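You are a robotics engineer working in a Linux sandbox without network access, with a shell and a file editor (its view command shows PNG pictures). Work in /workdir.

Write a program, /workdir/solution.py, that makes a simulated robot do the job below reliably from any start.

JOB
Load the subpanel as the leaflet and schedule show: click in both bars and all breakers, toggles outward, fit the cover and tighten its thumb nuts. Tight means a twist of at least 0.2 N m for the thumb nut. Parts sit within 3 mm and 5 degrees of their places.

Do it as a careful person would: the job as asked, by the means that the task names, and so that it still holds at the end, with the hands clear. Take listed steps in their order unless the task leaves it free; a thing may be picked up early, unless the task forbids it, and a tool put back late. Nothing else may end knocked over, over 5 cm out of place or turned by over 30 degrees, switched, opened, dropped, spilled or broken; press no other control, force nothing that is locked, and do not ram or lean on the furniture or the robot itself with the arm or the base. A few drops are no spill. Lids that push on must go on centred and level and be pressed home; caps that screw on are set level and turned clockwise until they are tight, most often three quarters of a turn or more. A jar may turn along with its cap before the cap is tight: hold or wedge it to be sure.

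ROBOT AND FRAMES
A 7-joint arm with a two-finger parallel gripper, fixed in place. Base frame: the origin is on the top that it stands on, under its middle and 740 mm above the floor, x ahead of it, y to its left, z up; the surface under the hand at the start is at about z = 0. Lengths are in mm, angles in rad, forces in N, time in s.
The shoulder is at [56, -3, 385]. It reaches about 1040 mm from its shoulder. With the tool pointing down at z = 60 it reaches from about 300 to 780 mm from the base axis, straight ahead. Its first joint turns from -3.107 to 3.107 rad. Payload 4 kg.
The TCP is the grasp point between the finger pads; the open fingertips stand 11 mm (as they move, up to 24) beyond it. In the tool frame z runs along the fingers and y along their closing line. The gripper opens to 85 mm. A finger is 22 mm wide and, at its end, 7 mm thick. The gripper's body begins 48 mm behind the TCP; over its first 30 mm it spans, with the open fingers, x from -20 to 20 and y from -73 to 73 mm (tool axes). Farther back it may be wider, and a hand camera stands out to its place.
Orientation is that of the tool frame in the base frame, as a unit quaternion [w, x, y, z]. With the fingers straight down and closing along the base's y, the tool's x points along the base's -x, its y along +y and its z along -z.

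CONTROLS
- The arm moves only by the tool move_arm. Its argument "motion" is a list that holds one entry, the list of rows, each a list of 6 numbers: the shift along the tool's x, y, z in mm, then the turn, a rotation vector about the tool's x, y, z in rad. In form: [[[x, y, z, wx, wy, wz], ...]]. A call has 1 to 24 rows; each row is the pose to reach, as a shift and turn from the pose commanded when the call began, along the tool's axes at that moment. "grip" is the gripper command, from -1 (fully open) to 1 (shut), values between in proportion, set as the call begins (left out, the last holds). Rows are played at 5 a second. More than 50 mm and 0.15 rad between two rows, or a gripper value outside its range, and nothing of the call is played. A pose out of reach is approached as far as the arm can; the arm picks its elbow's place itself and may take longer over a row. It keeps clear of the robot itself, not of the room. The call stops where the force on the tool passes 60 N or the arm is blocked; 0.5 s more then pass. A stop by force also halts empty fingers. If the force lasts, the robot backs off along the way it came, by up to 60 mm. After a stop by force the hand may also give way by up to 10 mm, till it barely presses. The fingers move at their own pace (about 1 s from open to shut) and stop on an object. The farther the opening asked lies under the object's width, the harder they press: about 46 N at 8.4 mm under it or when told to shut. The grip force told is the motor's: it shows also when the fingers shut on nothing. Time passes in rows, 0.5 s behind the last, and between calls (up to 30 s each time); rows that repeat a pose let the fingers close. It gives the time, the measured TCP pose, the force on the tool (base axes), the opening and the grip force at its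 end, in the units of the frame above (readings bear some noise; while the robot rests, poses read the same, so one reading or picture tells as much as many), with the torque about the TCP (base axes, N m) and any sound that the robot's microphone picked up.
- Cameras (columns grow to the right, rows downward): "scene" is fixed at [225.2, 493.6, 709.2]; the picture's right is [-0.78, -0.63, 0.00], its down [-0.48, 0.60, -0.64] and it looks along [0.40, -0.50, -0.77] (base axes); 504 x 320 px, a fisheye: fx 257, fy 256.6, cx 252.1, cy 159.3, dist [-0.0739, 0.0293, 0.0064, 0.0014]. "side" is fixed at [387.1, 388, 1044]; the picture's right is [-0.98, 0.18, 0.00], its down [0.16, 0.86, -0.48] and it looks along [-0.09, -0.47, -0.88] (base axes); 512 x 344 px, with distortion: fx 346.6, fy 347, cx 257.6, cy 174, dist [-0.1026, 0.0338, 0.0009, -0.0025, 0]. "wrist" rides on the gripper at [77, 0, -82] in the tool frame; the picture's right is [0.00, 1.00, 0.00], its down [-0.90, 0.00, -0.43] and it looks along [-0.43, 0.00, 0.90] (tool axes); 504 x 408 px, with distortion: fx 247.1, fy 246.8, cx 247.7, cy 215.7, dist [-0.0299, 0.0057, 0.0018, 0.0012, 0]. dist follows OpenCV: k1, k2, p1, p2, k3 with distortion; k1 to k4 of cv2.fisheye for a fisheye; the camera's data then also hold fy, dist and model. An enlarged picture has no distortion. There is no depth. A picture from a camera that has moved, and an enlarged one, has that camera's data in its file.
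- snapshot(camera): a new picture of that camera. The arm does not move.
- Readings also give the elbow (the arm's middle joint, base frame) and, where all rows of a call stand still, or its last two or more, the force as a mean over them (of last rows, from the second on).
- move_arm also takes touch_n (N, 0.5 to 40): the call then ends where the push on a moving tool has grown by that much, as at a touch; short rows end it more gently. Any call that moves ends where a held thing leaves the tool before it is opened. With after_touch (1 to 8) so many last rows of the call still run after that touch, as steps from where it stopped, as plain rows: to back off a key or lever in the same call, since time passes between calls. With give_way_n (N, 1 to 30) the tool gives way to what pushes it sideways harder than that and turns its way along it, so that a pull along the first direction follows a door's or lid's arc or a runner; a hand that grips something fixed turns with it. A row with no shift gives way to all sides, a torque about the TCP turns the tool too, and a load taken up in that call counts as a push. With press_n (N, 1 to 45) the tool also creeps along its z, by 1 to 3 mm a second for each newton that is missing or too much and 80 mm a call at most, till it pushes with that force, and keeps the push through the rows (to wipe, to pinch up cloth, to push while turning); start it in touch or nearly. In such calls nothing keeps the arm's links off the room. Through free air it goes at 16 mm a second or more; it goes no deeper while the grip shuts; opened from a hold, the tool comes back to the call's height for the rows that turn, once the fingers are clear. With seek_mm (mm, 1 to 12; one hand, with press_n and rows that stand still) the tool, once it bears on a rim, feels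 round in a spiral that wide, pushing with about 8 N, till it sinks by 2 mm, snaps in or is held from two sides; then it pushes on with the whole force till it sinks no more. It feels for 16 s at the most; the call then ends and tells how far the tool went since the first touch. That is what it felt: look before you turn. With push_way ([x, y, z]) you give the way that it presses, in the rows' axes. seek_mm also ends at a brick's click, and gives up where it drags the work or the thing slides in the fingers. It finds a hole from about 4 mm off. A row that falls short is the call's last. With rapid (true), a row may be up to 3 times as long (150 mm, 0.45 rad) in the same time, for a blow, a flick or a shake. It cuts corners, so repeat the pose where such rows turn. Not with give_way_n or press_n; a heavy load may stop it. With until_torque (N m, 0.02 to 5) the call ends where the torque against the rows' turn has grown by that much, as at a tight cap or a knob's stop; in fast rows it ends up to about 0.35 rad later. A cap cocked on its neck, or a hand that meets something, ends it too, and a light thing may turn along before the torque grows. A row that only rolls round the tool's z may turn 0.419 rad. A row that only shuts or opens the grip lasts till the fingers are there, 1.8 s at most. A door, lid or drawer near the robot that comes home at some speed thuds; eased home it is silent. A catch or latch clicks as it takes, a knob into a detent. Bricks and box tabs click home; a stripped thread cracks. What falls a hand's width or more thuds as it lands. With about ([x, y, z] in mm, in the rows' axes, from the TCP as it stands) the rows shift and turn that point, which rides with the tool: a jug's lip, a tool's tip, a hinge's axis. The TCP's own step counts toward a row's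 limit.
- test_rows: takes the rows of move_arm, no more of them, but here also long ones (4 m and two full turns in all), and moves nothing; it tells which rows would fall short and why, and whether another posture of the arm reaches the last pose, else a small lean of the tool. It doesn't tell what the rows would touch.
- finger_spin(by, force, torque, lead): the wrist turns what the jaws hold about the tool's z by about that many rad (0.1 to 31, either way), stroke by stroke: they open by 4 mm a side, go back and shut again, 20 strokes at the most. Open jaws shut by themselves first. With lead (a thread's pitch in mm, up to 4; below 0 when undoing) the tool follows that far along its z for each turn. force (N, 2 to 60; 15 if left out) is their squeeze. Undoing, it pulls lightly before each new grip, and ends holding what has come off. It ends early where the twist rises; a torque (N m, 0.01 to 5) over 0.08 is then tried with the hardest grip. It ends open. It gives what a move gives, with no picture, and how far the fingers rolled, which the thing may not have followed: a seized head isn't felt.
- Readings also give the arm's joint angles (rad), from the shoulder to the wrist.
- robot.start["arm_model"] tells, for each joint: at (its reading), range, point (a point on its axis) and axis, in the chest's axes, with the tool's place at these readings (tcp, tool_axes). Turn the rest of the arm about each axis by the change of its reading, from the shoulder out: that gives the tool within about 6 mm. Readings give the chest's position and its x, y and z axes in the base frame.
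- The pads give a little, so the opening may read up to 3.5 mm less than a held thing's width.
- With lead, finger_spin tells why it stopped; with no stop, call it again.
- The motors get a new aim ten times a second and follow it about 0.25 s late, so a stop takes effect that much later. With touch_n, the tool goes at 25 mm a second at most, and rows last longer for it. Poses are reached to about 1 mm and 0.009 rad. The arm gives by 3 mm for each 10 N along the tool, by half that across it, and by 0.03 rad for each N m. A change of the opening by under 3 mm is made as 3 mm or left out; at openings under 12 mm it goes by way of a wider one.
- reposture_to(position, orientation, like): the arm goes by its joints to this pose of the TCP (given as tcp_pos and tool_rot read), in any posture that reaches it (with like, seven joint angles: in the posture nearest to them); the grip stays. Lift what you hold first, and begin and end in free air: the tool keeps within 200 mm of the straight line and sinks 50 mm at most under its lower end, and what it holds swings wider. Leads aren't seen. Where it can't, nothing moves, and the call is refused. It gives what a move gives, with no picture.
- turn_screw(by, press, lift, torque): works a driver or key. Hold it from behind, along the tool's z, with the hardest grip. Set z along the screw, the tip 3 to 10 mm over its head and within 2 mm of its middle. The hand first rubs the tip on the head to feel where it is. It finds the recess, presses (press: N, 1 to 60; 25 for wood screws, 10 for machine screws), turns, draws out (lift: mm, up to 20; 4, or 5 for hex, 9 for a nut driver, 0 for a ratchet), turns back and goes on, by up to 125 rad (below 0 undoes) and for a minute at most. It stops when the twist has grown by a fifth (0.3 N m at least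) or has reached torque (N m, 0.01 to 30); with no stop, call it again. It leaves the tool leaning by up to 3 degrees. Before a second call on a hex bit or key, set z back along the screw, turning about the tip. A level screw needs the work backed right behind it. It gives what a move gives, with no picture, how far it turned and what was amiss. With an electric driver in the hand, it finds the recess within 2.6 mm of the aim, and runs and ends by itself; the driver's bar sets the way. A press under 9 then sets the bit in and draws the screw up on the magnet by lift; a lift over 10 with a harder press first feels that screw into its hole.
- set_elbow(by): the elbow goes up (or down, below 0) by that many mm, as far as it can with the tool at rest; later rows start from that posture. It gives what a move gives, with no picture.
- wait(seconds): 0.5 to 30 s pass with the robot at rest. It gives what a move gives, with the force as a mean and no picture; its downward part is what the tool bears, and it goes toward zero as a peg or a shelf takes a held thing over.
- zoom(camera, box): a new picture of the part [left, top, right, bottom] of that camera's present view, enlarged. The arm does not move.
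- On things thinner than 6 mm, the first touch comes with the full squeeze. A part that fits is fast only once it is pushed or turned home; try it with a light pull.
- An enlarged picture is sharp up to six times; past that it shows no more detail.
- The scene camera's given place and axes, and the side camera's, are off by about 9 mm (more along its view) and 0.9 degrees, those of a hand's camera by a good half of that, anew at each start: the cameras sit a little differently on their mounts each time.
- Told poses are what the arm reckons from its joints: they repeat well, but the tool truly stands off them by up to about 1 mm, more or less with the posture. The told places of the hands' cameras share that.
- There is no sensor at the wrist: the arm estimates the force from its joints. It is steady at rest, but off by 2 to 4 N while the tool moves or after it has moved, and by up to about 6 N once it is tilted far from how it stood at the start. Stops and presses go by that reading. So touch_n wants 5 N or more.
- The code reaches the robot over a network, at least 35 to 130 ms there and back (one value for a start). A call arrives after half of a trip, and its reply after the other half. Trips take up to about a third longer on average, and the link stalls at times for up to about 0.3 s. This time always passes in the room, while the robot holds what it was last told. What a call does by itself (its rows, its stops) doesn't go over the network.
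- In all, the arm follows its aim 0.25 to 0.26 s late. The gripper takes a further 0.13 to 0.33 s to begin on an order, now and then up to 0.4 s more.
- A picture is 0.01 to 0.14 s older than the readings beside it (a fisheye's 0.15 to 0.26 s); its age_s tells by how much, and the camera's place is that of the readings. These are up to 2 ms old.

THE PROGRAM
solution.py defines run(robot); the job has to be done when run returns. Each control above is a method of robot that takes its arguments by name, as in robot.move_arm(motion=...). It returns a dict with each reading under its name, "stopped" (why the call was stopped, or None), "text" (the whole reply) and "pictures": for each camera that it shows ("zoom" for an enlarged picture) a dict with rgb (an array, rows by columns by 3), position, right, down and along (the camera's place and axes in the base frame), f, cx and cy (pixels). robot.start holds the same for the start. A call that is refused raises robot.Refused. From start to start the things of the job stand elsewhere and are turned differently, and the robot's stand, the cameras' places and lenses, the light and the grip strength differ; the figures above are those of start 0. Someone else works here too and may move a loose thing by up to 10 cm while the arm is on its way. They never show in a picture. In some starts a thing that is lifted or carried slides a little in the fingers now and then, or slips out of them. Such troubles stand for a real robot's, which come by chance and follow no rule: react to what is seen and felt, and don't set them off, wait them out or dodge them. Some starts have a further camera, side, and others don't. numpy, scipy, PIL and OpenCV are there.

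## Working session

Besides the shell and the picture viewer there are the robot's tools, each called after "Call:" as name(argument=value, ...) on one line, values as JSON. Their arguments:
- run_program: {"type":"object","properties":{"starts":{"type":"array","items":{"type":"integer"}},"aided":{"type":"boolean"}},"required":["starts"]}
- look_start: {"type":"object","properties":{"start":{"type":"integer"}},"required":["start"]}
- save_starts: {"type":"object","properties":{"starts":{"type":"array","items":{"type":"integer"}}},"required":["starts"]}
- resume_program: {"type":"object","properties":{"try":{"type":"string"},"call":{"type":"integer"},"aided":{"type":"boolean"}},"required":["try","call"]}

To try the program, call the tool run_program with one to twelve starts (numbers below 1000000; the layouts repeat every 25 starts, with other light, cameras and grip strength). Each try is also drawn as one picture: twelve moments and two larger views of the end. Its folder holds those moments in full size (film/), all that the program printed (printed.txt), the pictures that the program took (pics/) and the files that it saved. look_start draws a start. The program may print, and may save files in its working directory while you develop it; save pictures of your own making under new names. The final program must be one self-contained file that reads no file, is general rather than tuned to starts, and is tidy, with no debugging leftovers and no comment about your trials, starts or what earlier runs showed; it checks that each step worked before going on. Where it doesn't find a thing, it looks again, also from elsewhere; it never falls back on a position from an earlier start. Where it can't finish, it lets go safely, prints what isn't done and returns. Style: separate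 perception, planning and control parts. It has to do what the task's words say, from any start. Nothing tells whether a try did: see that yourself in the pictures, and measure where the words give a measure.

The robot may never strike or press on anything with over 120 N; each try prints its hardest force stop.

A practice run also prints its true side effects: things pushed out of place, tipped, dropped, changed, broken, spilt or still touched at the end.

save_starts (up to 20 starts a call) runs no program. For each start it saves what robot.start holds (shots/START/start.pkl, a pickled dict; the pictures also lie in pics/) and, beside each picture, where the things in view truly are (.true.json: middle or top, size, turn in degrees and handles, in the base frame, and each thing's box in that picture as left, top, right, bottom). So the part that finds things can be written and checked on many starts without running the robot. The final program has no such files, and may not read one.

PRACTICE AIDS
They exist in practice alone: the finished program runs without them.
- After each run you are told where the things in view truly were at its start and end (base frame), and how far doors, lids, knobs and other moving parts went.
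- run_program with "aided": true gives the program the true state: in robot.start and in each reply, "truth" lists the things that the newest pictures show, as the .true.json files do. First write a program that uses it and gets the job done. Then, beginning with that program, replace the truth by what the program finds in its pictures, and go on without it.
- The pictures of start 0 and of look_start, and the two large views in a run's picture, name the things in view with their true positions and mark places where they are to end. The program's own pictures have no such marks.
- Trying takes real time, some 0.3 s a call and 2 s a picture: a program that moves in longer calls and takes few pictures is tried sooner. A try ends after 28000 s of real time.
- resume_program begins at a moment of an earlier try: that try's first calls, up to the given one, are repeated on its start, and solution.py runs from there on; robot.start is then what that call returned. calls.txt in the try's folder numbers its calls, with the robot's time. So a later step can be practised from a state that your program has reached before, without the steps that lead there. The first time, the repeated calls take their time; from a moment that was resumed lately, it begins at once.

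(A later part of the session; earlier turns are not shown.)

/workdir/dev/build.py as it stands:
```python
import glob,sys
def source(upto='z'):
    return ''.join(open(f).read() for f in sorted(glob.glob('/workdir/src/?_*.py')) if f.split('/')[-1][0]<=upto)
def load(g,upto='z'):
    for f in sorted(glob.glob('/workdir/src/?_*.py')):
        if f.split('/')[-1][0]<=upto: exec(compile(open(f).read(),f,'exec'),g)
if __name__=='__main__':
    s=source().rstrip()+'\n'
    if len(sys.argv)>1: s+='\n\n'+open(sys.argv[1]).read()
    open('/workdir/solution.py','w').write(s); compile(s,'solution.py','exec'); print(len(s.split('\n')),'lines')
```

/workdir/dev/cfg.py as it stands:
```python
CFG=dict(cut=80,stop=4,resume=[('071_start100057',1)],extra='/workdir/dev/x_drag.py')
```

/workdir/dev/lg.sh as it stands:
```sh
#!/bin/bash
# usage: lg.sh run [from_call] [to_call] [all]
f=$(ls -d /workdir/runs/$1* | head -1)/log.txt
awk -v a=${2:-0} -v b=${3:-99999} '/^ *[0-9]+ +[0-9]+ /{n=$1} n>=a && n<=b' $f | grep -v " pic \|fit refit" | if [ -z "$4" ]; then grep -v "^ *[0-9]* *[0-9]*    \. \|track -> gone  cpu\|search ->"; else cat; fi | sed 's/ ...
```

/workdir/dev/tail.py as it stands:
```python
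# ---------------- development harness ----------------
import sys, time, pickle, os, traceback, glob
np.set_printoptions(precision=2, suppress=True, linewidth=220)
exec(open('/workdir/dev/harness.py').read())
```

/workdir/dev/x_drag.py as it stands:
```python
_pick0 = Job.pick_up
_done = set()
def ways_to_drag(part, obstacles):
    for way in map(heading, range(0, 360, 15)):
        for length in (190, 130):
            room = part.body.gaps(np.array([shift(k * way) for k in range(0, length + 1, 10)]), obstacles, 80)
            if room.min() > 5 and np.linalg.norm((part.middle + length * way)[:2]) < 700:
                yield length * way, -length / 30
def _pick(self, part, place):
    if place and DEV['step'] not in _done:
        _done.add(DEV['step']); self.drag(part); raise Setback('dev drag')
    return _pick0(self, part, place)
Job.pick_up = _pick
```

```bash
cd /workdir && grep -A1 -B8 "drag ->" runs/076_start100057/log.txt | sed 's/  */ /g' | cut -c1-150; grep "inspect" runs/076_start100057/log.txt | cut -c1-120
```

```text
 160 394 inspect -> <ground ba [487 -13 7] -x s=0.68 g=0.2 scr=1.0> cpu=3.9
 160 394 drag <ground ba [487 -13 7] -x s=0.68 g=0.2 scr=1.0>
 161 398 . 1 grip=1.0 p [454. -19.9 151.4] F [-0.8 0.8 -0.9] Tz 0.02 op 0.0 q [-0.1 0.5 0.1 2.2 -0.7 0.2 -1.5] el 747
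 162 400 . 9 p [486.7 14.7 74. ] F [-1.4 -0.3 -2. ] Tz -0.13 op 0.0 q [-0.2 0.8 -0.1 1.9 -0.4 0.5 -1.1] el 663
 163 404 . 14 touch_n=6 p [487.7 23.8 39.8] F [-0.9 -1.6 -0.5] Tz -0.11 op 0.0 q [-0.2 0.9 -0.1 1.9 -0.4 0.4 -1. ] el 636 stopped in row 14: touch
 164 409 . 24 press_n=8 push_way= p [488.4 113.9 39.5] F [-3.1 -5.5 7.5] Tz -0.12 op 0.0 q [-0. 0.9 -0.1 1.9 -0.5 0.3 -1.2] el 637
 165 414 . 20 press_n=8 push_way= p [488.4 210.8 39.7] F [-3. -6.4 9.3] Tz -0.08 op 0.0 q [ 0.2 0.9 -0.1 1.8 -0.6 0.3 -1.3] el 633
 166 415 . 3 p [486.3 204.5 68.4] F [-1.8 0.1 -2.5] Tz -0.07 op 0.0 q [ 0.2 0.9 -0.1 1.9 -0.6 0.4 -1.3] el 656
 166 415 drag -> ('<ground ba [489 174 7] -x s=0.68 g=0.2 scr=1.0>', 16) cpu=2.9
 166 415 SETBACK dev drag
--
 336 782 inspect -> <15 A brea [126 401 12] -y s=0.53 g=0.2 mis=0.26/1.56> cpu=5.6
 336 782 drag <15 A brea [126 401 12] -y s=0.53 g=0.2 mis=0.26/1.56>
 337 789 . 1 grip=1.0 p [191.4 364.8 138. ] F [-0.9 0.3 -2. ] Tz 0.03 op 0.0 q [ 0.8 0.7 0. 2.1 -0.9 0.7 -0.6] el 695
 338 792 . 10 p [112.2 382.9 84. ] F [-0.9 0.1 -1.5] Tz 0.08 op 0.0 q [ 1.3 0.8 0. 1.9 -0.4 0.6 -0.4] el 670
 339 795 . 14 touch_n=6 p [104. 378.5 50.4] F [-0.8 0.3 1.8] Tz 0.05 op 0.0 q [ 1.3 0.9 0. 1.9 -0.4 0.6 -0.4] el 647 stopped in row 14: touch
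 340 800 . 24 press_n=8 push_way= p [ 23.8 333.7 50.3] F [-2. 0.2 7.8] Tz 0.23 op 0.0 q [ 1.4 0.9 -0.1 2.1 -0.5 0.4 -0.5] el 658
 341 805 . 20 press_n=8 push_way= p [-58.4 284.8 50.2] F [1.7 2. 7. ] Tz 0.05 op 0.0 q [ 1.6 0.9 -0.2 2.3 -0.6 0.1 -0.6] el 659
 342 806 . 3 p [-52.7 286.9 81.3] F [-1.5 -0.7 -0.3] Tz -0.12 op 0.0 q [ 1.6 0.8 -0.1 2.3 -0.6 0.3 -0.6] el 690
 342 806 drag -> ('<15 A brea [-36 307 12] -y s=0.53 g=0.2 mis=0.26/1.56>', 14) cpu=5.9
 342 806 SETBACK dev drag
 154      0 inspect <ground ba [488 -14   7] -x s=0.57 g=0.5 scr=0.0>
 160    394 inspect -> <ground ba [487 -13   7] -x s=0.68 g=0.2 scr=1.0> cpu=3.9
 166    415 inspect <ground ba [489 174   7] -x s=0.68 g=0.2 scr=1.0>
 173    424 inspect -> <ground ba [490 174   7] +x s=0.73 g=0.2 scr=0.8> cpu=3.1
 237    549 inspect <dryer bre [440 344  25] -y s=0.39 g=1.2 mis=0.24/1.75>
 240    553 inspect -> <dryer bre [440 345  25] -y s=0.52 g=0.4 mis=0.09/1.45> cpu=9.0
 241    564 inspect <dryer bre [440 345  25] -y s=0.52 g=0.4 mis=0.09/1.45>
 246    576 inspect -> <dryer bre [439 345  25] -y s=0.52 g=0.3 mis=0.33/1.68> cpu=7.6
 271    622 inspect <dryer bre [421 328  24] -y s=0.39 g=1.1 mis=0.13/1.55>
 280    673 inspect -> <dryer bre [421 328  24] -y s=0.42 g=0.3 mis=0.31/1.57> cpu=7.6
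 296    702 inspect <dryer bre [446 360  25] -y s=0.42 g=0.3 mis=0.31/1.57>
 301    716 inspect -> <dryer bre [446 361  25] -y s=0.59 g=0.3 mis=0.32/1.78> cpu=10.0
 327    761 inspect <15 A brea [126 401  12] -y s=0.38 g=1.4 mis=0.05/1.38>
 336    782 inspect -> <15 A brea [126 401  12] -y s=0.53 g=0.2 mis=0.26/1.56> cpu=5.6
 342    806 inspect <15 A brea [ 60 588  12] -y s=0.32 g=1.4 mis=0.13/1.56>
 347    814 inspect -> <15 A brea [ 61 588  12] -y s=0.50 g=0.2 mis=0.32/1.68> cpu=3.3
 395    901 inspect <15 A brea [ 24 455  34] +z s=0.50 g=0.2 mis=0.32/1.68>
 401    915 inspect -> <15 A brea [ 23 456  34] +z s=0.58 g=0.3 mis=0.16/1.69> cpu=5.2
```

```bash
cd /workdir && W=190 dev/lg.sh 076_start100057 347 425 all | grep -v "fit confirm\|track ->\|search ->" | sed 's/ q \[[^]]*\] el [0-9]*//' | sed -n '14,75p'
```

```text
 359 837 in_hand s=0.77 seen=0.19 w=315 [-0.1 1.9 -4.5 -1.2 -0. -0.1] SLID
 360 838 . 2 p [ 22.2 465.4 105.7] F [ 1.3 2.6 -1.5] Tz 0.16 op 42.0
 361 838 in_hand s=0.70 seen=0.18 w=245 [ 0. 0.5 -0.5 0.1 0. -0. ] 
 361 838 carry -> place=False tilt=60 cpu=1.8
 361 838 set_down 
 362 840 . 1 p [ 37.3 463.4 105.7] F [ 0.3 1.3 -1. ] Tz 0.19 op 42.0
 363 844 . 17 touch_n=8.0 p [ 36.8 463.7 66.5] F [1.1 1.3 0.9] Tz 0.2 op 42.0 stopped in row 16: touch
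 363 844 let_go snaps=3 pops=0
 364 845 . 1 grip=-0.27 p [ 36.8 463.7 66.4] F [0.9 1.8 0.5] Tz 0.18 op 53.9
 365 846 . 3 p [ 63.3 478.1 83.3] F [0.3 1. 0.3] Tz -0.05 op 53.9
 365 846 pick_up <15 A brea [ 24 455 34] +z s=0.50 g=0.2 mis=0.32/1.68>
 366 852 . 23 p [ 39.9 458.7 108.6] F [-0.6 -1. 0.8] Tz -0.02 op 53.9
 367 858 . 23 p [ 23.5 455.5 103.3] F [-1.4 0.2 -0.5] Tz 0.1 op 53.9
 368 859 . set_elbow by=300 p [ 23.6 455.2 102.5] F [-1.4 0.2 -0.4] Tz 0.09 op 53.9 OOR row 1
 370 860 . 1 p [ 23.4 455.2 101.4] F [-1.3 0.1 -0.5] Tz 0.13 op 53.9
 371 862 . 7 touch_n=12 p [ 24. 455.4 66.4] F [-0.9 0. 0.2] Tz -0.04 op 53.9
 372 863 . 1 p [ 23.9 455.7 66.8] F [-1. 0. 0.3] Tz -0.04 op 53.9
 373 865 . 1 grip=1.0 p [ 23.9 455.7 66.9] F [-0.7 -0.9 1.1] Tz -0.04 op 42.0
 374 866 . 3 p [ 23.7 456. 88.2] F [-1. -0.8 -1. ] Tz -0.11 op 42.0
 374 866 pick_up -> w=42 tilt=0 cpu=0.8
 375 870 . 15 p [331.8 178.9 158.2] F [-0.8 0. -2.4] Tz 0.04 op 42.0
 376 870 in_hand s=0.52 seen=0.39 w=217 [-0.2 0.3 -0.5 0.1 -0. -0. ] 
 376 870 carry -> place=True tilt=0 cpu=1.5
 376 870 install 
 376 870 fit install s=0.41 seen=0.27 [-0.2 2.6 -0. 0. -0. 0.1]
 377 872 . 1 p [332. 180.8 157.8] F [-1.1 -0.3 -2.2] Tz 0.06 op 42.0
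 378 876 . 14 touch_n=10 p [331.9 180.3 92. ] F [-2.3 -0.3 0. ] Tz 0.08 op 42.0
 379 876 . 1 p [334.6 180.3 88.3] F [-3.6 -1.5 -1.7] Tz 0.17 op 42.0
 380 877 . 1 p [335.1 180.5 89.1] F [-4.5 -1.8 -2.9] Tz 0.12 op 42.0
 381 878 . 1 p [335.1 180.6 89.1] F [-4.6 -2.2 -3.3] Tz 0.11 op 42.0
 382 879 . 6 touch_n=8.0 p [334.8 180.8 88.3] F [-4. -3.2 0. ] Tz 0.07 op 42.0 stopped in row 4: touch
 383 879 in_hand s=0.64 seen=0.19 w=195 [-0. -1.5 -5.9 -5.2 -0.2 0.1] SLID
 384 881 . 1 p [335. 180.7 88.5] F [-4.3 -1.9 -2.6] Tz 0.06 op 42.0
 385 883 . 5 p [337.1 181.5 158.4] F [-0.4 -0.6 -2.5] Tz 0.01 op 42.0
 385 883 SETBACK it does not go in
 385 883 PRINT 15 A breaker, left column, place 2: it does not go in; trying again
 385 883 recover 
 386 888 . 16 p [ 23.4 454.7 90.9] F [-0.8 -0.8 -2.7] Tz 0.03 op 42.0
 387 888 in_hand s=0.50 seen=0.42 w=208 [-0.1 0.8 -7.2 -2.5 -0. 0.1] SLID
 388 891 . 2 p [ 10.7 449.6 105.4] F [-1.4 0. -3.1] Tz 0.17 op 42.0
 389 891 in_hand s=0.53 seen=0.42 w=228 [-0.1 1.2 -7.6 -2.5 -0.1 0.1] SLID
 390 894 . 2 p [ 26. 458.8 100.9] F [-1.5 0.4 -2.3] Tz 0.27 op 42.0
 391 894 in_hand s=0.53 seen=0.42 w=256 [ 0. 0. 0. 0. 0. -0.] 
 391 894 carry -> place=False tilt=2 cpu=5.3
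 391 894 set_down 
 392 896 . 1 p [ 25.8 458.8 101.1] F [-1.6 0.5 -2.4] Tz 0.27 op 42.0
 393 899 . 13 touch_n=8.0 p [ 25.7 459.3 73.2] F [-1.8 0.3 -1.1] Tz 0.17 op 42.0 stopped in row 13: touch
 393 899 let_go snaps=3 pops=0
 394 900 . 1 grip=-0.27 p [ 24.9 458.2 73.3] F [-1.9 0.4 -0.9] Tz 0.2 op 53.9
 395 901 . 3 p [ 25.5 459.9 108.7] F [-0.2 -0.2 -1.2] Tz 0.11 op 53.9
 395 901 inspect <15 A brea [ 24 455 34] +z s=0.50 g=0.2 mis=0.32/1.68>
 396 906 . 21 p [ 10.5 460.2 201.5] F [-1.1 -0.3 -0.9] Tz 0.03 op 53.9
 397 907 . set_elbow by=300 p [ 10.4 460. 201.4] F [-0.7 -0.7 -0.3] Tz 0.03 op 53.9 OOR row 1
 400 915 . 8 p [ 63.9 431.7 174.8] F [-1.7 0.9 0.1] Tz 0.16 op 53.9
 401 915 inspect -> <15 A brea [ 23 456 34] +z s=0.58 g=0.3 mis=0.16/1.69> cpu=5.2
 401 915 pick_up <15 A brea [ 23 456 34] +z s=0.58 g=0.3 mis=0.16/1.69>
 402 919 . 15 p [ 23.1 455.9 102.7] F [-2.1 -0.2 -1.4] Tz 0.09 op 53.9
 404 920 . 1 p [ 23.1 454.5 101.5] F [-2.6 -0.2 -1.6] Tz 0.05 op 53.9
 405 922 . 7 touch_n=12 p [ 23.5 455. 66.8] F [-1.9 -0.1 0.2] Tz 0.22 op 53.9
 406 923 . 1 p [ 23.1 454.7 66.8] F [-2. -0.3 0.2] Tz 0.22 op 53.9
 407 925 . 1 grip=1.0 p [ 23.3 454.8 66.9] F [-2.2 -0.4 1.5] Tz 0.13 op 42.0
 408 926 . 3 p [ 23.3 454.7 87.4] F [-2.8 -1. -2.2] Tz 0.08 op 42.0
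```

```bash
cd /workdir && rm -rf src_076 && cp -r src src_076 && echo "CFG=dict(cut=80)" > dev/cfg.py && python dev/build.py dev/tail.py && df -h /workdir | tail -1
```

```text
2518 lines
/dev/vda        252G  8.6G   73G  11% /
```

Call:
run_program(starts=[476,477,478,479,480,481,482,483,484,485,486,487])

```text
start 476: the program ran to its end; ended at 2030 s after 1080 calls; force stops 0; side effects: none; picture: runs/077_start476/film.png
truly, at the start (base frame, mm): subpanel middle [283.0, 60.0, 42.0], turned -91.0 degrees; panel cover middle [187.0, -303.0, 9.0], turned -116.0 degrees; neutral bar middle [472.0, -81.0, 7.0], turned 0.0 degrees; ground bar middle [672.0, -261.0, 7.0], turned 152.0 degrees; dryer breaker middle [309.0, 483.0, 25.0], turned 42.0 degrees; fifteen amp breaker middle [363.0, 352.0, 12.0], turned 92.0 degrees; ground fault breaker middle [81.0, 314.0, 12.0], turned 136.0 degrees; fifteen amp breaker middle [492.0, 176.0, 12.0], turned -88.0 degrees; fifteen amp breaker middle [186.0, 522.0, 12.0], turned 74.0 degrees; ground fault breaker middle [480.0, 373.0, 12.0], turned 79.0 degrees; twenty amp breaker middle [468.0, 268.0, 12.0], turned 9.0 degrees; arc fault breaker middle [224.0, 362.0, 12.0], turned -45.0 degrees; twenty amp breaker middle [432.0, 500.0, 12.0], turned 106.0 degrees; range breaker middle [324.0, 592.0, 25.0], turned -22.0 degrees; arc fault breaker middle [228.0, 258.0, 12.0], turned 9.0 degrees; twenty amp breaker middle [488.0, 61.0, 12.0], turned 138.0 degrees
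truly, at the end (base frame, mm): subpanel middle [284.0, 61.0, 42.0], turned -91.0 degrees; panel cover middle [284.0, 61.0, 75.0], turned -91.0 degrees; neutral bar middle [285.0, 174.0, 47.0], turned 89.0 degrees; ground bar middle [282.0, -52.0, 47.0], turned -91.0 degrees; dryer breaker middle [348.0, 101.0, 48.0], turned -91.0 degrees; fifteen amp breaker middle [310.0, 102.0, 48.0], turned -91.0 degrees; ground fault breaker middle [284.0, 102.0, 48.0], turned -91.0 degrees; fifteen amp breaker middle [233.0, 103.0, 48.0], turned -90.0 degrees; fifteen amp breaker middle [259.0, 103.0, 48.0], turned -90.0 degrees; ground fault breaker middle [208.0, 103.0, 48.0], turned -91.0 degrees; twenty amp breaker middle [207.0, 20.0, 48.0], turned -91.0 degrees; arc fault breaker middle [334.0, 19.0, 48.0], turned -91.0 degrees; twenty amp breaker middle [359.0, 18.0, 48.0], turned -91.0 degrees; range breaker middle [270.0, 20.0, 48.0], turned -91.0 degrees; arc fault breaker middle [232.0, 20.0, 48.0], turned -91.0 degrees; twenty amp breaker middle [308.0, 19.0, 48.0], turned -91.0 degrees
arc fault breaker, right column, place 2: it slipped out of the fingers; trying 
step 16 t=2030 real=2490

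start 477: the program ran to its end; ended at 2083 s after 1026 calls; force stops 0; side effects: none; picture: runs/077_start477/film.png
truly, at the start (base frame, mm): subpanel middle [298.0, 144.0, 42.0], turned -90.0 degrees; panel cover middle [240.0, -202.0, 9.0], turned -90.0 degrees; neutral bar middle [422.0, -106.0, 7.0], turned -152.0 degrees; ground bar middle [655.0, -95.0, 7.0], turned 84.0 degrees; dryer breaker middle [474.0, 482.0, 34.0], turned -68.0 degrees; fifteen amp breaker middle [209.0, 475.0, 34.0], turned 69.0 degrees; ground fault breaker middle [144.0, 355.0, 12.0], turned 124.0 degrees; fifteen amp breaker middle [28.0, 397.0, 12.0], turned -43.0 degrees; fifteen amp breaker middle [91.0, 592.0, 12.0], turned 44.0 degrees; ground fault breaker middle [473.0, 587.0, 12.0], turned -84.0 degrees; twenty amp breaker middle [312.0, 452.0, 12.0], turned 11.0 degrees; arc fault breaker middle [294.0, 351.0, 12.0], turned -102.0 degrees; twenty amp breaker middle [378.0, 555.0, 12.0], turned -79.0 degrees; range breaker middle [408.0, 694.0, 25.0], turned -19.0 degrees; arc fault breaker middle [438.0, 360.0, 12.0], turned 149.0 degrees; twenty amp breaker middle [197.0, 616.0, 12.0], turned -33.0 degrees
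truly, at the end (base frame, mm): subpanel middle [298.0, 145.0, 42.0], turned -90.0 degrees; panel cover middle [299.0, 145.0, 75.0], turned -90.0 degrees; neutral bar middle [298.0, 258.0, 47.0], turned -90.0 degrees; dryer breaker middle [362.0, 186.0, 48.0], turned -90.0 degrees; fifteen amp breaker middle [273.0, 186.0, 48.0], turned -90.0 degrees; ground fault breaker middle [222.0, 186.0, 48.0], turned -90.0 degrees; fifteen amp breaker middle [247.0, 186.0, 48.0], turned -90.0 degrees; fifteen amp breaker middle [324.0, 186.0, 48.0], turned -90.0 degrees; ground fault breaker middle [298.0, 186.0, 48.0], turned -90.0 degrees; twenty amp breaker middle [374.0, 103.0, 48.0], turned -90.0 degrees; arc fault breaker middle [247.0, 103.0, 48.0], turned -90.0 degrees; twenty amp breaker middle [323.0, 103.0, 48.0], turned -90.0 degrees; range breaker middle [285.0, 103.0, 48.0], turned -90.0 degrees; arc fault breaker middle [349.0, 103.0, 48.0], turned -90.0 degrees; twenty amp breaker middle [222.0, 103.0, 48.0], turned -90.0 degrees; thumb nut middle [191.0, 145.0, 75.0], turned -62.0 degrees
neutral bar, left holder: it slipped out of the fingers; trying again
15 A breaker, left column, place 2: it slipped out of the fingers; trying again
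step 16 t=2083 real=2518

start 478: the program ran to its end; ended at 2205 s after 1080 calls; force stops 0; side effects: none; picture: runs/077_start478/film.png
truly, at the start (base frame, mm): subpanel middle [293.0, 42.0, 42.0], turned -91.0 degrees; panel cover middle [259.0, -267.0, 9.0], turned -90.0 degrees; neutral bar middle [470.0, -32.0, 7.0], turned -8.0 degrees; ground bar middle [619.0, -334.0, 7.0], turned -51.0 degrees; dryer breaker middle [463.0, 319.0, 25.0], turned -169.0 degrees; fifteen amp breaker middle [472.0, 547.0, 12.0], turned 167.0 degrees; ground fault breaker middle [474.0, 236.0, 12.0], turned 15.0 degrees; fifteen amp breaker middle [393.0, 412.0, 12.0], turned -164.0 degrees; fifteen amp breaker middle [204.0, 461.0, 12.0], turned -178.0 degrees; ground fault breaker middle [385.0, 264.0, 34.0], turned -91.0 degrees; twenty amp breaker middle [121.0, 261.0, 12.0], turned 83.0 degrees; arc fault breaker middle [255.0, 578.0, 12.0], turned -145.0 degrees; twenty amp breaker middle [100.0, 449.0, 12.0], turned -67.0 degrees; range breaker middle [384.0, 513.0, 34.0], turned -81.0 degrees; arc fault breaker middle [293.0, 468.0, 12.0], turned 82.0 degrees; twenty amp breaker middle [298.0, 269.0, 12.0], turned 23.0 degrees
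truly, at the end (base frame, mm): subpanel middle [293.0, 42.0, 42.0], turned -92.0 degrees; panel cover middle [292.0, 41.0, 75.0], turned -92.0 degrees; neutral bar middle [296.0, 154.0, 47.0], turned -92.0 degrees; ground bar middle [289.0, -71.0, 47.0], turned 88.0 degrees; dryer breaker middle [357.0, 81.0, 48.0], turned -92.0 degrees; fifteen amp breaker middle [243.0, 85.0, 48.0], turned -92.0 degrees; ground fault breaker middle [218.0, 85.0, 48.0], turned -91.0 degrees; fifteen amp breaker middle [319.0, 82.0, 48.0], turned -92.0 degrees; fifteen amp breaker middle [268.0, 84.0, 48.0], turned -92.0 degrees; ground fault breaker middle [294.0, 83.0, 48.0], turned -92.0 degrees; twenty amp breaker middle [215.0, 2.0, 48.0], turned -92.0 degrees; arc fault breaker middle [342.0, -2.0, 48.0], turned -92.0 degrees; twenty amp breaker middle [317.0, -1.0, 48.0], turned -91.0 degrees; range breaker middle [279.0, 0.0, 48.0], turned -92.0 degrees; arc fault breaker middle [240.0, 2.0, 48.0], turned -92.0 degrees; twenty amp breaker middle [367.0, -2.0, 48.0], turned -92.0 degrees
neutral bar, left holder: it is no longer where it was; trying again
15 A breaker, left column, place 4: it slipped out of the fingers; trying again
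ground fault breaker, left column, place 6: it is no longer where it was; trying
range breaker, right column, place 4: it slipped out of the fingers; trying agai
range breaker, right column, place 4: the fingers met something; trying again
20 A breaker, right column, place 6: it slipped out of the fingers; trying again
step 16 t=2205 real=2703

start 479: the program ran to its end; ended at 2108 s after 1043 calls; force stops 0; side effects: none; picture: runs/077_start479/film.png
truly, at the start (base frame, mm): subpanel middle [310.0, 250.0, 42.0], turned -90.0 degrees; panel cover middle [291.0, -103.0, 9.0], turned -89.0 degrees; neutral bar middle [496.0, -66.0, 7.0], turned 47.0 degrees; ground bar middle [526.0, -211.0, 7.0], turned 130.0 degrees; dryer breaker middle [209.0, 709.0, 25.0], turned -150.0 degrees; fifteen amp breaker middle [188.0, 618.0, 12.0], turned -156.0 degrees; ground fault breaker middle [270.0, 461.0, 12.0], turned 95.0 degrees; fifteen amp breaker middle [393.0, 721.0, 12.0], turned -60.0 degrees; fifteen amp breaker middle [316.0, 578.0, 12.0], turned -119.0 degrees; ground fault breaker middle [482.0, 242.0, 12.0], turned -68.0 degrees; twenty amp breaker middle [161.0, 501.0, 12.0], turned 146.0 degrees; arc fault breaker middle [472.0, 442.0, 12.0], turned -153.0 degrees; twenty amp breaker middle [490.0, 669.0, 12.0], turned -41.0 degrees; range breaker middle [494.0, 778.0, 25.0], turned -165.0 degrees; arc fault breaker middle [79.0, 377.0, 12.0], turned 54.0 degrees; twenty amp breaker middle [430.0, 551.0, 12.0], turned 14.0 degrees
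truly, at the end (base frame, mm): subpanel middle [310.0, 250.0, 42.0], turned -90.0 degrees; panel cover middle [310.0, 249.0, 75.0], turned -90.0 degrees; neutral bar middle [310.0, 363.0, 47.0], turned 90.0 degrees; ground bar middle [310.0, 137.0, 47.0], turned 90.0 degrees; dryer breaker middle [374.0, 292.0, 48.0], turned -90.0 degrees; fifteen amp breaker middle [285.0, 292.0, 48.0], turned -90.0 degrees; ground fault breaker middle [310.0, 292.0, 48.0], turned -90.0 degrees; fifteen amp breaker middle [336.0, 292.0, 48.0], turned -90.0 degrees; fifteen amp breaker middle [259.0, 292.0, 48.0], turned -90.0 degrees; ground fault breaker middle [234.0, 292.0, 48.0], turned -90.0 degrees; twenty amp breaker middle [386.0, 209.0, 48.0], turned -90.0 degrees; arc fault breaker middle [259.0, 209.0, 48.0], turned -90.0 degrees; twenty amp breaker middle [234.0, 209.0, 48.0], turned -90.0 degrees; range breaker middle [297.0, 209.0, 48.0], turned -90.0 degrees; arc fault breaker middle [361.0, 209.0, 48.0], turned -90.0 degrees; twenty amp breaker middle [336.0, 209.0, 48.0], turned -90.0 degrees
arc fault breaker, right column, place 2: it slipped out of the fingers; trying 
thumb nut, back stud: it slipped out of the fingers; trying again
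step 16 t=2108 real=2465

start 480: the program ran to its end; ended at 2082 s after 1040 calls; force stops 0; side effects: none; picture: runs/077_start480/film.png
truly, at the start (base frame, mm): subpanel middle [310.0, 100.0, 42.0], turned -90.0 degrees; panel cover middle [207.0, -243.0, 9.0], turned -89.0 degrees; neutral bar middle [451.0, -183.0, 7.0], turned 170.0 degrees; ground bar middle [610.0, -174.0, 7.0], turned -121.0 degrees; dryer breaker middle [404.0, 422.0, 34.0], turned -93.0 degrees; fifteen amp breaker middle [196.0, 466.0, 12.0], turned -132.0 degrees; ground fault breaker middle [488.0, 466.0, 12.0], turned 89.0 degrees; fifteen amp breaker middle [102.0, 522.0, 12.0], turned 123.0 degrees; fifteen amp breaker middle [246.0, 314.0, 12.0], turned -35.0 degrees; ground fault breaker middle [496.0, 138.0, 12.0], turned 59.0 degrees; twenty amp breaker middle [495.0, 365.0, 12.0], turned -146.0 degrees; arc fault breaker middle [139.0, 324.0, 12.0], turned -89.0 degrees; twenty amp breaker middle [261.0, 643.0, 12.0], turned -103.0 degrees; range breaker middle [450.0, 568.0, 25.0], turned -95.0 degrees; arc fault breaker middle [301.0, 483.0, 12.0], turned 102.0 degrees; twenty amp breaker middle [322.0, 299.0, 12.0], turned -80.0 degrees
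truly, at the end (base frame, mm): subpanel middle [310.0, 99.0, 42.0], turned -90.0 degrees; panel cover middle [310.0, 99.0, 75.0], turned -90.0 degrees; neutral bar middle [310.0, 212.0, 47.0], turned -90.0 degrees; ground bar middle [310.0, -14.0, 47.0], turned -90.0 degrees; dryer breaker middle [374.0, 141.0, 48.0], turned -90.0 degrees; fifteen amp breaker middle [336.0, 141.0, 48.0], turned -90.0 degrees; ground fault breaker middle [310.0, 141.0, 48.0], turned -90.0 degrees; fifteen amp breaker middle [285.0, 141.0, 48.0], turned -90.0 degrees; fifteen amp breaker middle [259.0, 141.0, 48.0], turned -90.0 degrees; ground fault breaker middle [234.0, 141.0, 48.0], turned -90.0 degrees; twenty amp breaker middle [386.0, 58.0, 48.0], turned -90.0 degrees; arc fault breaker middle [259.0, 58.0, 48.0], turned -90.0 degrees; twenty amp breaker middle [234.0, 58.0, 48.0], turned -90.0 degrees; range breaker middle [297.0, 58.0, 48.0], turned -90.0 degrees; arc fault breaker middle [361.0, 58.0, 48.0], turned -90.0 degrees; twenty amp breaker middle [336.0, 58.0, 48.0], turned -90.0 degrees
15 A breaker, left column, place 5: it slipped out of the fingers; trying again
ground fault breaker, left column, place 6: it slipped out of the fingers; tryin
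20 A breaker, right column, place 3: it slipped out of the fingers; trying again
20 A breaker, right column, place 3: it slipped out of the fingers; trying again
arc fault breaker, right column, place 5: it slipped out of the fingers; trying 
step 16 t=2082 real=2472

start 481: the program ran to its end; ended at 1943 s after 1032 calls; force stops 0; side effects: none; picture: runs/077_start481/film.png
truly, at the start (base frame, mm): subpanel middle [284.0, 145.0, 42.0], turned -90.0 degrees; panel cover middle [246.0, -181.0, 9.0], turned -93.0 degrees; neutral bar middle [537.0, -107.0, 7.0], turned -87.0 degrees; ground bar middle [460.0, -354.0, 7.0], turned 161.0 degrees; dryer breaker middle [332.0, 494.0, 25.0], turned 89.0 degrees; fifteen amp breaker middle [118.0, 619.0, 12.0], turned 165.0 degrees; ground fault breaker middle [356.0, 359.0, 12.0], turned 177.0 degrees; fifteen amp breaker middle [29.0, 334.0, 12.0], turned 10.0 degrees; fifteen amp breaker middle [480.0, 482.0, 12.0], turned -93.0 degrees; ground fault breaker middle [311.0, 603.0, 12.0], turned -75.0 degrees; twenty amp breaker middle [406.0, 684.0, 12.0], turned -169.0 degrees; arc fault breaker middle [257.0, 705.0, 12.0], turned -2.0 degrees; twenty amp breaker middle [472.0, 377.0, 12.0], turned 95.0 degrees; range breaker middle [447.0, 587.0, 25.0], turned 91.0 degrees; arc fault breaker middle [249.0, 351.0, 34.0], turned -130.0 degrees; twenty amp breaker middle [180.0, 480.0, 12.0], turned 79.0 degrees
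truly, at the end (base frame, mm): subpanel middle [284.0, 145.0, 42.0], turned -90.0 degrees; panel cover middle [285.0, 145.0, 75.0], turned -90.0 degrees; neutral bar middle [284.0, 258.0, 47.0], turned -90.0 degrees; ground bar middle [285.0, 32.0, 47.0], turned 90.0 degrees; dryer breaker middle [348.0, 187.0, 48.0], turned -90.0 degrees; fifteen amp breaker middle [310.0, 186.0, 48.0], turned -90.0 degrees; ground fault breaker middle [208.0, 186.0, 48.0], turned -90.0 degrees; fifteen amp breaker middle [233.0, 186.0, 48.0], turned -90.0 degrees; fifteen amp breaker middle [259.0, 186.0, 48.0], turned -90.0 degrees; ground fault breaker middle [284.0, 186.0, 48.0], turned -90.0 degrees; twenty amp breaker middle [208.0, 103.0, 48.0], turned -90.0 degrees; arc fault breaker middle [335.0, 103.0, 48.0], turned -90.0 degrees; twenty amp breaker middle [310.0, 103.0, 48.0], turned -90.0 degrees; range breaker middle [272.0, 103.0, 48.0], turned -90.0 degrees; arc fault breaker middle [234.0, 103.0, 48.0], turned -90.0 degrees; twenty amp breaker middle [361.0, 104.0, 48.0], turned -90.0 degrees
step 16 t=1943 real=2395

start 482: the program ran to its end; ended at 1114 s after 465 calls; force stops 0; side effects: none; picture: runs/077_start482/film.png
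truly, at the start (base frame, mm): subpanel middle [309.0, 139.0, 42.0], turned -90.0 degrees; panel cover middle [261.0, -212.0, 9.0], turned -91.0 degrees; neutral bar middle [599.0, -153.0, 7.0], turned -171.0 degrees; ground bar middle [488.0, -13.0, 7.0], turned 13.0 degrees; dryer breaker middle [439.0, 345.0, 25.0], turned -91.0 degrees; fifteen amp breaker middle [298.0, 478.0, 12.0], turned -35.0 degrees; ground fault breaker middle [128.0, 271.0, 34.0], turned -80.0 degrees; fifteen amp breaker middle [60.0, 588.0, 12.0], turned 100.0 degrees; fifteen amp breaker middle [126.0, 401.0, 12.0], turned -123.0 degrees; ground fault breaker middle [503.0, 482.0, 12.0], turned 178.0 degrees; twenty amp breaker middle [271.0, 668.0, 12.0], turned -102.0 degrees; arc fault breaker middle [173.0, 538.0, 12.0], turned 132.0 degrees; twenty amp breaker middle [394.0, 556.0, 12.0], turned -65.0 degrees; range breaker middle [443.0, 671.0, 25.0], turned 130.0 degrees; arc fault breaker middle [307.0, 341.0, 34.0], turned -98.0 degrees; twenty amp breaker middle [410.0, 462.0, 12.0], turned 113.0 degrees
truly, at the end (base frame, mm): subpanel middle [310.0, 138.0, 42.0], turned -90.0 degrees; panel cover middle [261.0, -212.0, 9.0], turned -91.0 degrees; neutral bar middle [309.0, 251.0, 47.0], turned -90.0 degrees; ground bar middle [590.0, -55.0, 12.0], turned 131.0 degrees; dryer breaker middle [439.0, 345.0, 25.0], turned -91.0 degrees; fifteen amp breaker middle [298.0, 478.0, 12.0], turned -35.0 degrees; ground fault breaker middle [128.0, 271.0, 34.0], turned -80.0 degrees; fifteen amp breaker middle [60.0, 588.0, 12.0], turned 100.0 degrees; fifteen amp breaker middle [126.0, 401.0, 12.0], turned -123.0 degrees; ground fault breaker middle [503.0, 482.0, 12.0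], turned 178.0 degrees; twenty amp breaker middle [271.0, 668.0, 12.0], turned -102.0 degrees; arc fault breaker middle [173.0, 538.0, 12.0], turned 132.0 degrees; twenty amp breaker middle [394.0, 556.0, 12.0], turned -65.0 degrees; range breaker middle [443.0, 671.0, 25.0], turned 130.0 degrees; arc fault breaker middle [307.0, 341.0, 34.0], turned -98.0 degrees; twenty amp breaker middle [410.0, 462.0, 12.0], turned 113.0 degrees
ground bar, right holder: it slipped out of the fingers; trying again
Stopped: no ground bar is to be seen. Not done: ground bar (right holder); dryer
step 1 t=1114 real=1498

start 483: the program ran to its end; ended at 2233 s after 1112 calls; force stops 0; side effects: none; picture: runs/077_start483/film.png
truly, at the start (base frame, mm): subpanel middle [310.0, 100.0, 42.0], turned -90.0 degrees; panel cover middle [254.0, -234.0, 9.0], turned -92.0 degrees; neutral bar middle [469.0, -1.0, 7.0], turned 7.0 degrees; ground bar middle [503.0, -310.0, 7.0], turned -79.0 degrees; dryer breaker middle [370.0, 407.0, 25.0], turned -4.0 degrees; fifteen amp breaker middle [284.0, 457.0, 34.0], turned -88.0 degrees; ground fault breaker middle [96.0, 306.0, 12.0], turned -78.0 degrees; fifteen amp breaker middle [240.0, 633.0, 12.0], turned -148.0 degrees; fifteen amp breaker middle [200.0, 503.0, 12.0], turned -44.0 degrees; ground fault breaker middle [462.0, 301.0, 12.0], turned 42.0 degrees; twenty amp breaker middle [486.0, 587.0, 12.0], turned -151.0 degrees; arc fault breaker middle [88.0, 418.0, 12.0], turned -173.0 degrees; twenty amp breaker middle [350.0, 561.0, 12.0], turned -99.0 degrees; range breaker middle [491.0, 477.0, 25.0], turned 100.0 degrees; arc fault breaker middle [212.0, 317.0, 12.0], turned 119.0 degrees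; twenty amp breaker middle [360.0, 286.0, 12.0], turned 33.0 degrees
truly, at the end (base frame, mm): subpanel middle [310.0, 100.0, 42.0], turned -90.0 degrees; panel cover middle [311.0, 100.0, 75.0], turned -90.0 degrees; neutral bar middle [310.0, 213.0, 47.0], turned 90.0 degrees; ground bar middle [310.0, -13.0, 47.0], turned -90.0 degrees; dryer breaker middle [374.0, 142.0, 48.0], turned -90.0 degrees; fifteen amp breaker middle [336.0, 142.0, 48.0], turned -90.0 degrees; ground fault breaker middle [310.0, 142.0, 48.0], turned -90.0 degrees; fifteen amp breaker middle [259.0, 142.0, 48.0], turned -90.0 degrees; fifteen amp breaker middle [285.0, 142.0, 48.0], turned -90.0 degrees; ground fault breaker middle [234.0, 142.0, 48.0], turned -90.0 degrees; twenty amp breaker middle [234.0, 59.0, 48.0], turned -91.0 degrees; arc fault breaker middle [259.0, 59.0, 48.0], turned -90.0 degrees; twenty amp breaker middle [336.0, 59.0, 48.0], turned -90.0 degrees; range breaker middle [297.0, 59.0, 48.0], turned -90.0 degrees; arc fault breaker middle [361.0, 59.0, 48.0], turned -90.0 degrees; twenty amp breaker middle [386.0, 59.0, 48.0], turned -90.0 degrees
ground bar, right holder: it slipped out of the fingers; trying again
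15 A breaker, left column, place 2: it slipped out of the fingers; trying again
15 A breaker, left column, place 2: it slipped out of the fingers; trying again
ground fault breaker, left column, place 3: it slipped out of the fingers; tryin
15 A breaker, left column, place 5: it slipped out of the fingers; trying again
arc fault breaker, right column, place 5: it slipped out of the fingers; trying 
arc fault breaker, right column, place 5: it slipped out of the fingers; trying 
step 16 t=2233 real=2595

start 484: the program ran to its end; ended at 1888 s after 924 calls; force stops 0; side effects: none; picture: runs/077_start484/film.png
truly, at the start (base frame, mm): subpanel middle [269.0, 106.0, 42.0], turned -86.0 degrees; panel cover middle [260.0, -247.0, 9.0], turned -83.0 degrees; neutral bar middle [441.0, -73.0, 9.0], turned 11.0 degrees; ground bar middle [592.0, -215.0, 7.0], turned 142.0 degrees; dryer breaker middle [395.0, 332.0, 25.0], turned 15.0 degrees; fifteen amp breaker middle [283.0, 340.0, 12.0], turned -135.0 degrees; ground fault breaker middle [-15.0, 516.0, 12.0], turned 71.0 degrees; fifteen amp breaker middle [286.0, 423.0, 34.0], turned -87.0 degrees; fifteen amp breaker middle [302.0, 646.0, 12.0], turned -32.0 degrees; ground fault breaker middle [122.0, 329.0, 12.0], turned 101.0 degrees; twenty amp breaker middle [436.0, 545.0, 12.0], turned 92.0 degrees; arc fault breaker middle [134.0, 495.0, 12.0], turned -95.0 degrees; twenty amp breaker middle [421.0, 444.0, 12.0], turned -156.0 degrees; range breaker middle [340.0, 569.0, 25.0], turned 177.0 degrees; arc fault breaker middle [230.0, 537.0, 12.0], turned 83.0 degrees; twenty amp breaker middle [-7.0, 341.0, 12.0], turned -34.0 degrees
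truly, at the end (base frame, mm): subpanel middle [270.0, 106.0, 42.0], turned -86.0 degrees; panel cover middle [271.0, 107.0, 75.0], turned -86.0 degrees; neutral bar middle [262.0, 219.0, 47.0], turned 94.0 degrees; ground bar middle [277.0, -6.0, 47.0], turned -87.0 degrees; dryer breaker middle [331.0, 152.0, 48.0], turned -86.0 degrees; fifteen amp breaker middle [217.0, 144.0, 48.0], turned -86.0 degrees; ground fault breaker middle [191.0, 143.0, 48.0], turned -86.0 degrees; fifteen amp breaker middle [242.0, 146.0, 48.0], turned -86.0 degrees; fifteen amp breaker middle [293.0, 150.0, 48.0], turned -86.0 degrees; ground fault breaker middle [267.0, 148.0, 48.0], turned -86.0 degrees; twenty amp breaker middle [298.0, 67.0, 48.0], turned -86.0 degrees; arc fault breaker middle [323.0, 68.0, 48.0], turned -86.0 degrees; twenty amp breaker middle [349.0, 70.0, 48.0], turned -86.0 degrees; range breaker middle [260.0, 64.0, 48.0], turned -86.0 degrees; arc fault breaker middle [222.0, 62.0, 48.0], turned -86.0 degrees; twenty amp breaker middle [197.0, 60.0, 48.0], turned -86.0 degrees
dryer breaker, left column, place 1: it is no longer where it was; trying again
step 16 t=1888 real=2290

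start 485: the program ran to its end; ended at 2112 s after 1046 calls; force stops 0; side effects: none; picture: runs/077_start485/film.png
truly, at the start (base frame, mm): subpanel middle [310.0, 150.0, 42.0], turned -90.0 degrees; panel cover middle [259.0, -209.0, 9.0], turned -97.0 degrees; neutral bar middle [490.0, 1.0, 9.0], turned 9.0 degrees; ground bar middle [538.0, -364.0, 7.0], turned -6.0 degrees; dryer breaker middle [405.0, 354.0, 25.0], turned 81.0 degrees; fifteen amp breaker middle [232.0, 596.0, 12.0], turned -89.0 degrees; ground fault breaker middle [92.0, 263.0, 12.0], turned -74.0 degrees; fifteen amp breaker middle [128.0, 635.0, 12.0], turned 126.0 degrees; fifteen amp breaker middle [92.0, 461.0, 12.0], turned 86.0 degrees; ground fault breaker middle [477.0, 232.0, 12.0], turned -133.0 degrees; twenty amp breaker middle [316.0, 636.0, 12.0], turned -53.0 degrees; arc fault breaker middle [140.0, 357.0, 12.0], turned -166.0 degrees; twenty amp breaker middle [302.0, 490.0, 12.0], turned -87.0 degrees; range breaker middle [486.0, 660.0, 25.0], turned -174.0 degrees; arc fault breaker middle [201.0, 482.0, 12.0], turned 78.0 degrees; twenty amp breaker middle [290.0, 349.0, 12.0], turned -54.0 degrees
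truly, at the end (base frame, mm): subpanel middle [311.0, 151.0, 42.0], turned -90.0 degrees; panel cover middle [311.0, 151.0, 75.0], turned -90.0 degrees; neutral bar middle [311.0, 264.0, 47.0], turned 90.0 degrees; ground bar middle [311.0, 38.0, 47.0], turned -90.0 degrees; dryer breaker middle [374.0, 192.0, 48.0], turned -90.0 degrees; fifteen amp breaker middle [336.0, 192.0, 48.0], turned -90.0 degrees; ground fault breaker middle [235.0, 192.0, 48.0], turned -90.0 degrees; fifteen amp breaker middle [260.0, 192.0, 48.0], turned -90.0 degrees; fifteen amp breaker middle [286.0, 192.0, 48.0], turned -90.0 degrees; ground fault breaker middle [311.0, 192.0, 48.0], turned -90.0 degrees; twenty amp breaker middle [387.0, 109.0, 48.0], turned -90.0 degrees; arc fault breaker middle [260.0, 109.0, 48.0], turned -90.0 degrees; twenty amp breaker middle [336.0, 109.0, 48.0], turned -90.0 degrees; range breaker middle [298.0, 109.0, 48.0], turned -90.0 degrees; arc fault breaker middle [362.0, 109.0, 48.0], turned -90.0 degrees; twenty amp breaker middle [235.0, 109.0, 48.0], turned -90.0 degrees
neutral bar, left holder: it slipped out of the fingers; trying again
ground fault breaker, left column, place 3: it slipped out of the fingers; tryin
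step 16 t=2112 real=2523

start 486: the program ran to its end; ended at 1858 s after 964 calls; force stops 0; side effects: none; picture: runs/077_start486/film.png
truly, at the start (base frame, mm): subpanel middle [276.0, -207.0, 42.0], turned -135.0 degrees; panel cover middle [-36.0, -392.0, 9.0], turned -147.0 degrees; neutral bar middle [175.0, -499.0, 7.0], turned 124.0 degrees; ground bar middle [260.0, -666.0, 7.0], turned -18.0 degrees; dryer breaker middle [557.0, -30.0, 34.0], turned -132.0 degrees; fifteen amp breaker middle [672.0, -27.0, 12.0], turned 47.0 degrees; ground fault breaker middle [498.0, 12.0, 12.0], turned 48.0 degrees; fifteen amp breaker middle [493.0, -125.0, 12.0], turned 137.0 degrees; fifteen amp breaker middle [524.0, 162.0, 12.0], turned 3.0 degrees; ground fault breaker middle [183.0, 114.0, 12.0], turned -1.0 degrees; twenty amp breaker middle [373.0, 338.0, 12.0], turned 6.0 degrees; arc fault breaker middle [299.0, 110.0, 34.0], turned -140.0 degrees; twenty amp breaker middle [450.0, 241.0, 12.0], turned 160.0 degrees; range breaker middle [637.0, 102.0, 25.0], turned 33.0 degrees; arc fault breaker middle [353.0, 202.0, 12.0], turned 120.0 degrees; twenty amp breaker middle [366.0, -10.0, 12.0], turned 141.0 degrees
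truly, at the end (base frame, mm): subpanel middle [277.0, -207.0, 42.0], turned -135.0 degrees; panel cover middle [277.0, -207.0, 75.0], turned -136.0 degrees; neutral bar middle [357.0, -128.0, 47.0], turned -135.0 degrees; ground bar middle [196.0, -286.0, 47.0], turned -135.0 degrees; dryer breaker middle [351.0, -223.0, 48.0], turned -135.0 degrees; fifteen amp breaker middle [271.0, -142.0, 48.0], turned -135.0 degrees; ground fault breaker middle [306.0, -178.0, 48.0], turned -135.0 degrees; fifteen amp breaker middle [288.0, -160.0, 48.0], turned -135.0 degrees; fifteen amp breaker middle [324.0, -196.0, 48.0], turned -135.0 degrees; ground fault breaker middle [253.0, -124.0, 48.0], turned -135.0 degrees; twenty amp breaker middle [265.0, -254.0, 48.0], turned -135.0 degrees; arc fault breaker middle [211.0, -200.0, 48.0], turned -136.0 degrees; twenty amp breaker middle [300.0, -291.0, 48.0], turned -136.0 degrees; range breaker middle [238.0, -227.0, 48.0], turned -136.0 degrees; arc fault breaker middle [283.0, -272.0, 48.0], turned -135.0 degrees; twenty amp breaker middle [194.0, -182.0, 48.0], turned -135.0 degrees
step 16 t=1858 real=2262

start 487: the program ran to its end; ended at 2202 s after 1088 calls; force stops 0; side effects: none; picture: runs/077_start487/film.png
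truly, at the start (base frame, mm): subpanel middle [302.0, 156.0, 42.0], turned -89.0 degrees; panel cover middle [259.0, -165.0, 9.0], turned 85.0 degrees; neutral bar middle [445.0, -159.0, 9.0], turned 18.0 degrees; ground bar middle [573.0, -153.0, 7.0], turned 22.0 degrees; dryer breaker middle [243.0, 709.0, 25.0], turned 98.0 degrees; fifteen amp breaker middle [26.0, 303.0, 12.0], turned 132.0 degrees; ground fault breaker middle [201.0, 358.0, 34.0], turned -93.0 degrees; fifteen amp breaker middle [461.0, 640.0, 12.0], turned -65.0 degrees; fifteen amp breaker middle [153.0, 472.0, 12.0], turned -127.0 degrees; ground fault breaker middle [471.0, 389.0, 12.0], turned -78.0 degrees; twenty amp breaker middle [296.0, 594.0, 12.0], turned 117.0 degrees; arc fault breaker middle [111.0, 585.0, 12.0], turned 75.0 degrees; twenty amp breaker middle [304.0, 372.0, 12.0], turned 8.0 degrees; range breaker middle [512.0, 518.0, 25.0], turned 93.0 degrees; arc fault breaker middle [345.0, 459.0, 12.0], turned 11.0 degrees; twenty amp breaker middle [477.0, 287.0, 12.0], turned -111.0 degrees
truly, at the end (base frame, mm): subpanel middle [302.0, 156.0, 42.0], turned -89.0 degrees; panel cover middle [302.0, 156.0, 75.0], turned 91.0 degrees; neutral bar middle [300.0, 269.0, 47.0], turned 91.0 degrees; ground bar middle [304.0, 43.0, 47.0], turned -89.0 degrees; dryer breaker middle [365.0, 198.0, 48.0], turned -89.0 degrees; fifteen amp breaker middle [250.0, 196.0, 48.0], turned -89.0 degrees; ground fault breaker middle [225.0, 196.0, 48.0], turned -88.0 degrees; fifteen amp breaker middle [276.0, 197.0, 48.0], turned -89.0 degrees; fifteen amp breaker middle [327.0, 198.0, 48.0], turned -89.0 degrees; ground fault breaker middle [301.0, 197.0, 48.0], turned -89.0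 degrees; twenty amp breaker middle [328.0, 115.0, 48.0], turned -89.0 degrees; arc fault breaker middle [354.0, 115.0, 48.0], turned -89.0 degrees; twenty amp breaker middle [379.0, 116.0, 48.0], turned -89.0 degrees; range breaker middle [290.0, 114.0, 48.0], turned -89.0 degrees; arc fault breaker middle [252.0, 113.0, 48.0], turned -89.0 degrees; twenty amp breaker middle [227.0, 113.0, 48.0], turned -89.0 degrees
ground bar, right holder: it is no longer where it was; trying again
20 A breaker, right column, place 1: the fingers met something; trying again
arc fault breaker, right column, place 2: it slipped out of the fingers; trying 
20 A breaker, right column, place 3: it slipped out of the fingers; trying again
arc fault breaker, right column, place 5: it does not go in; trying again
arc fault breaker, right column, place 5: it slipped out of the fingers; trying 
thumb nut, back stud: it slipped out of the fingers; trying again
step 16 t=2202 real=2654
```

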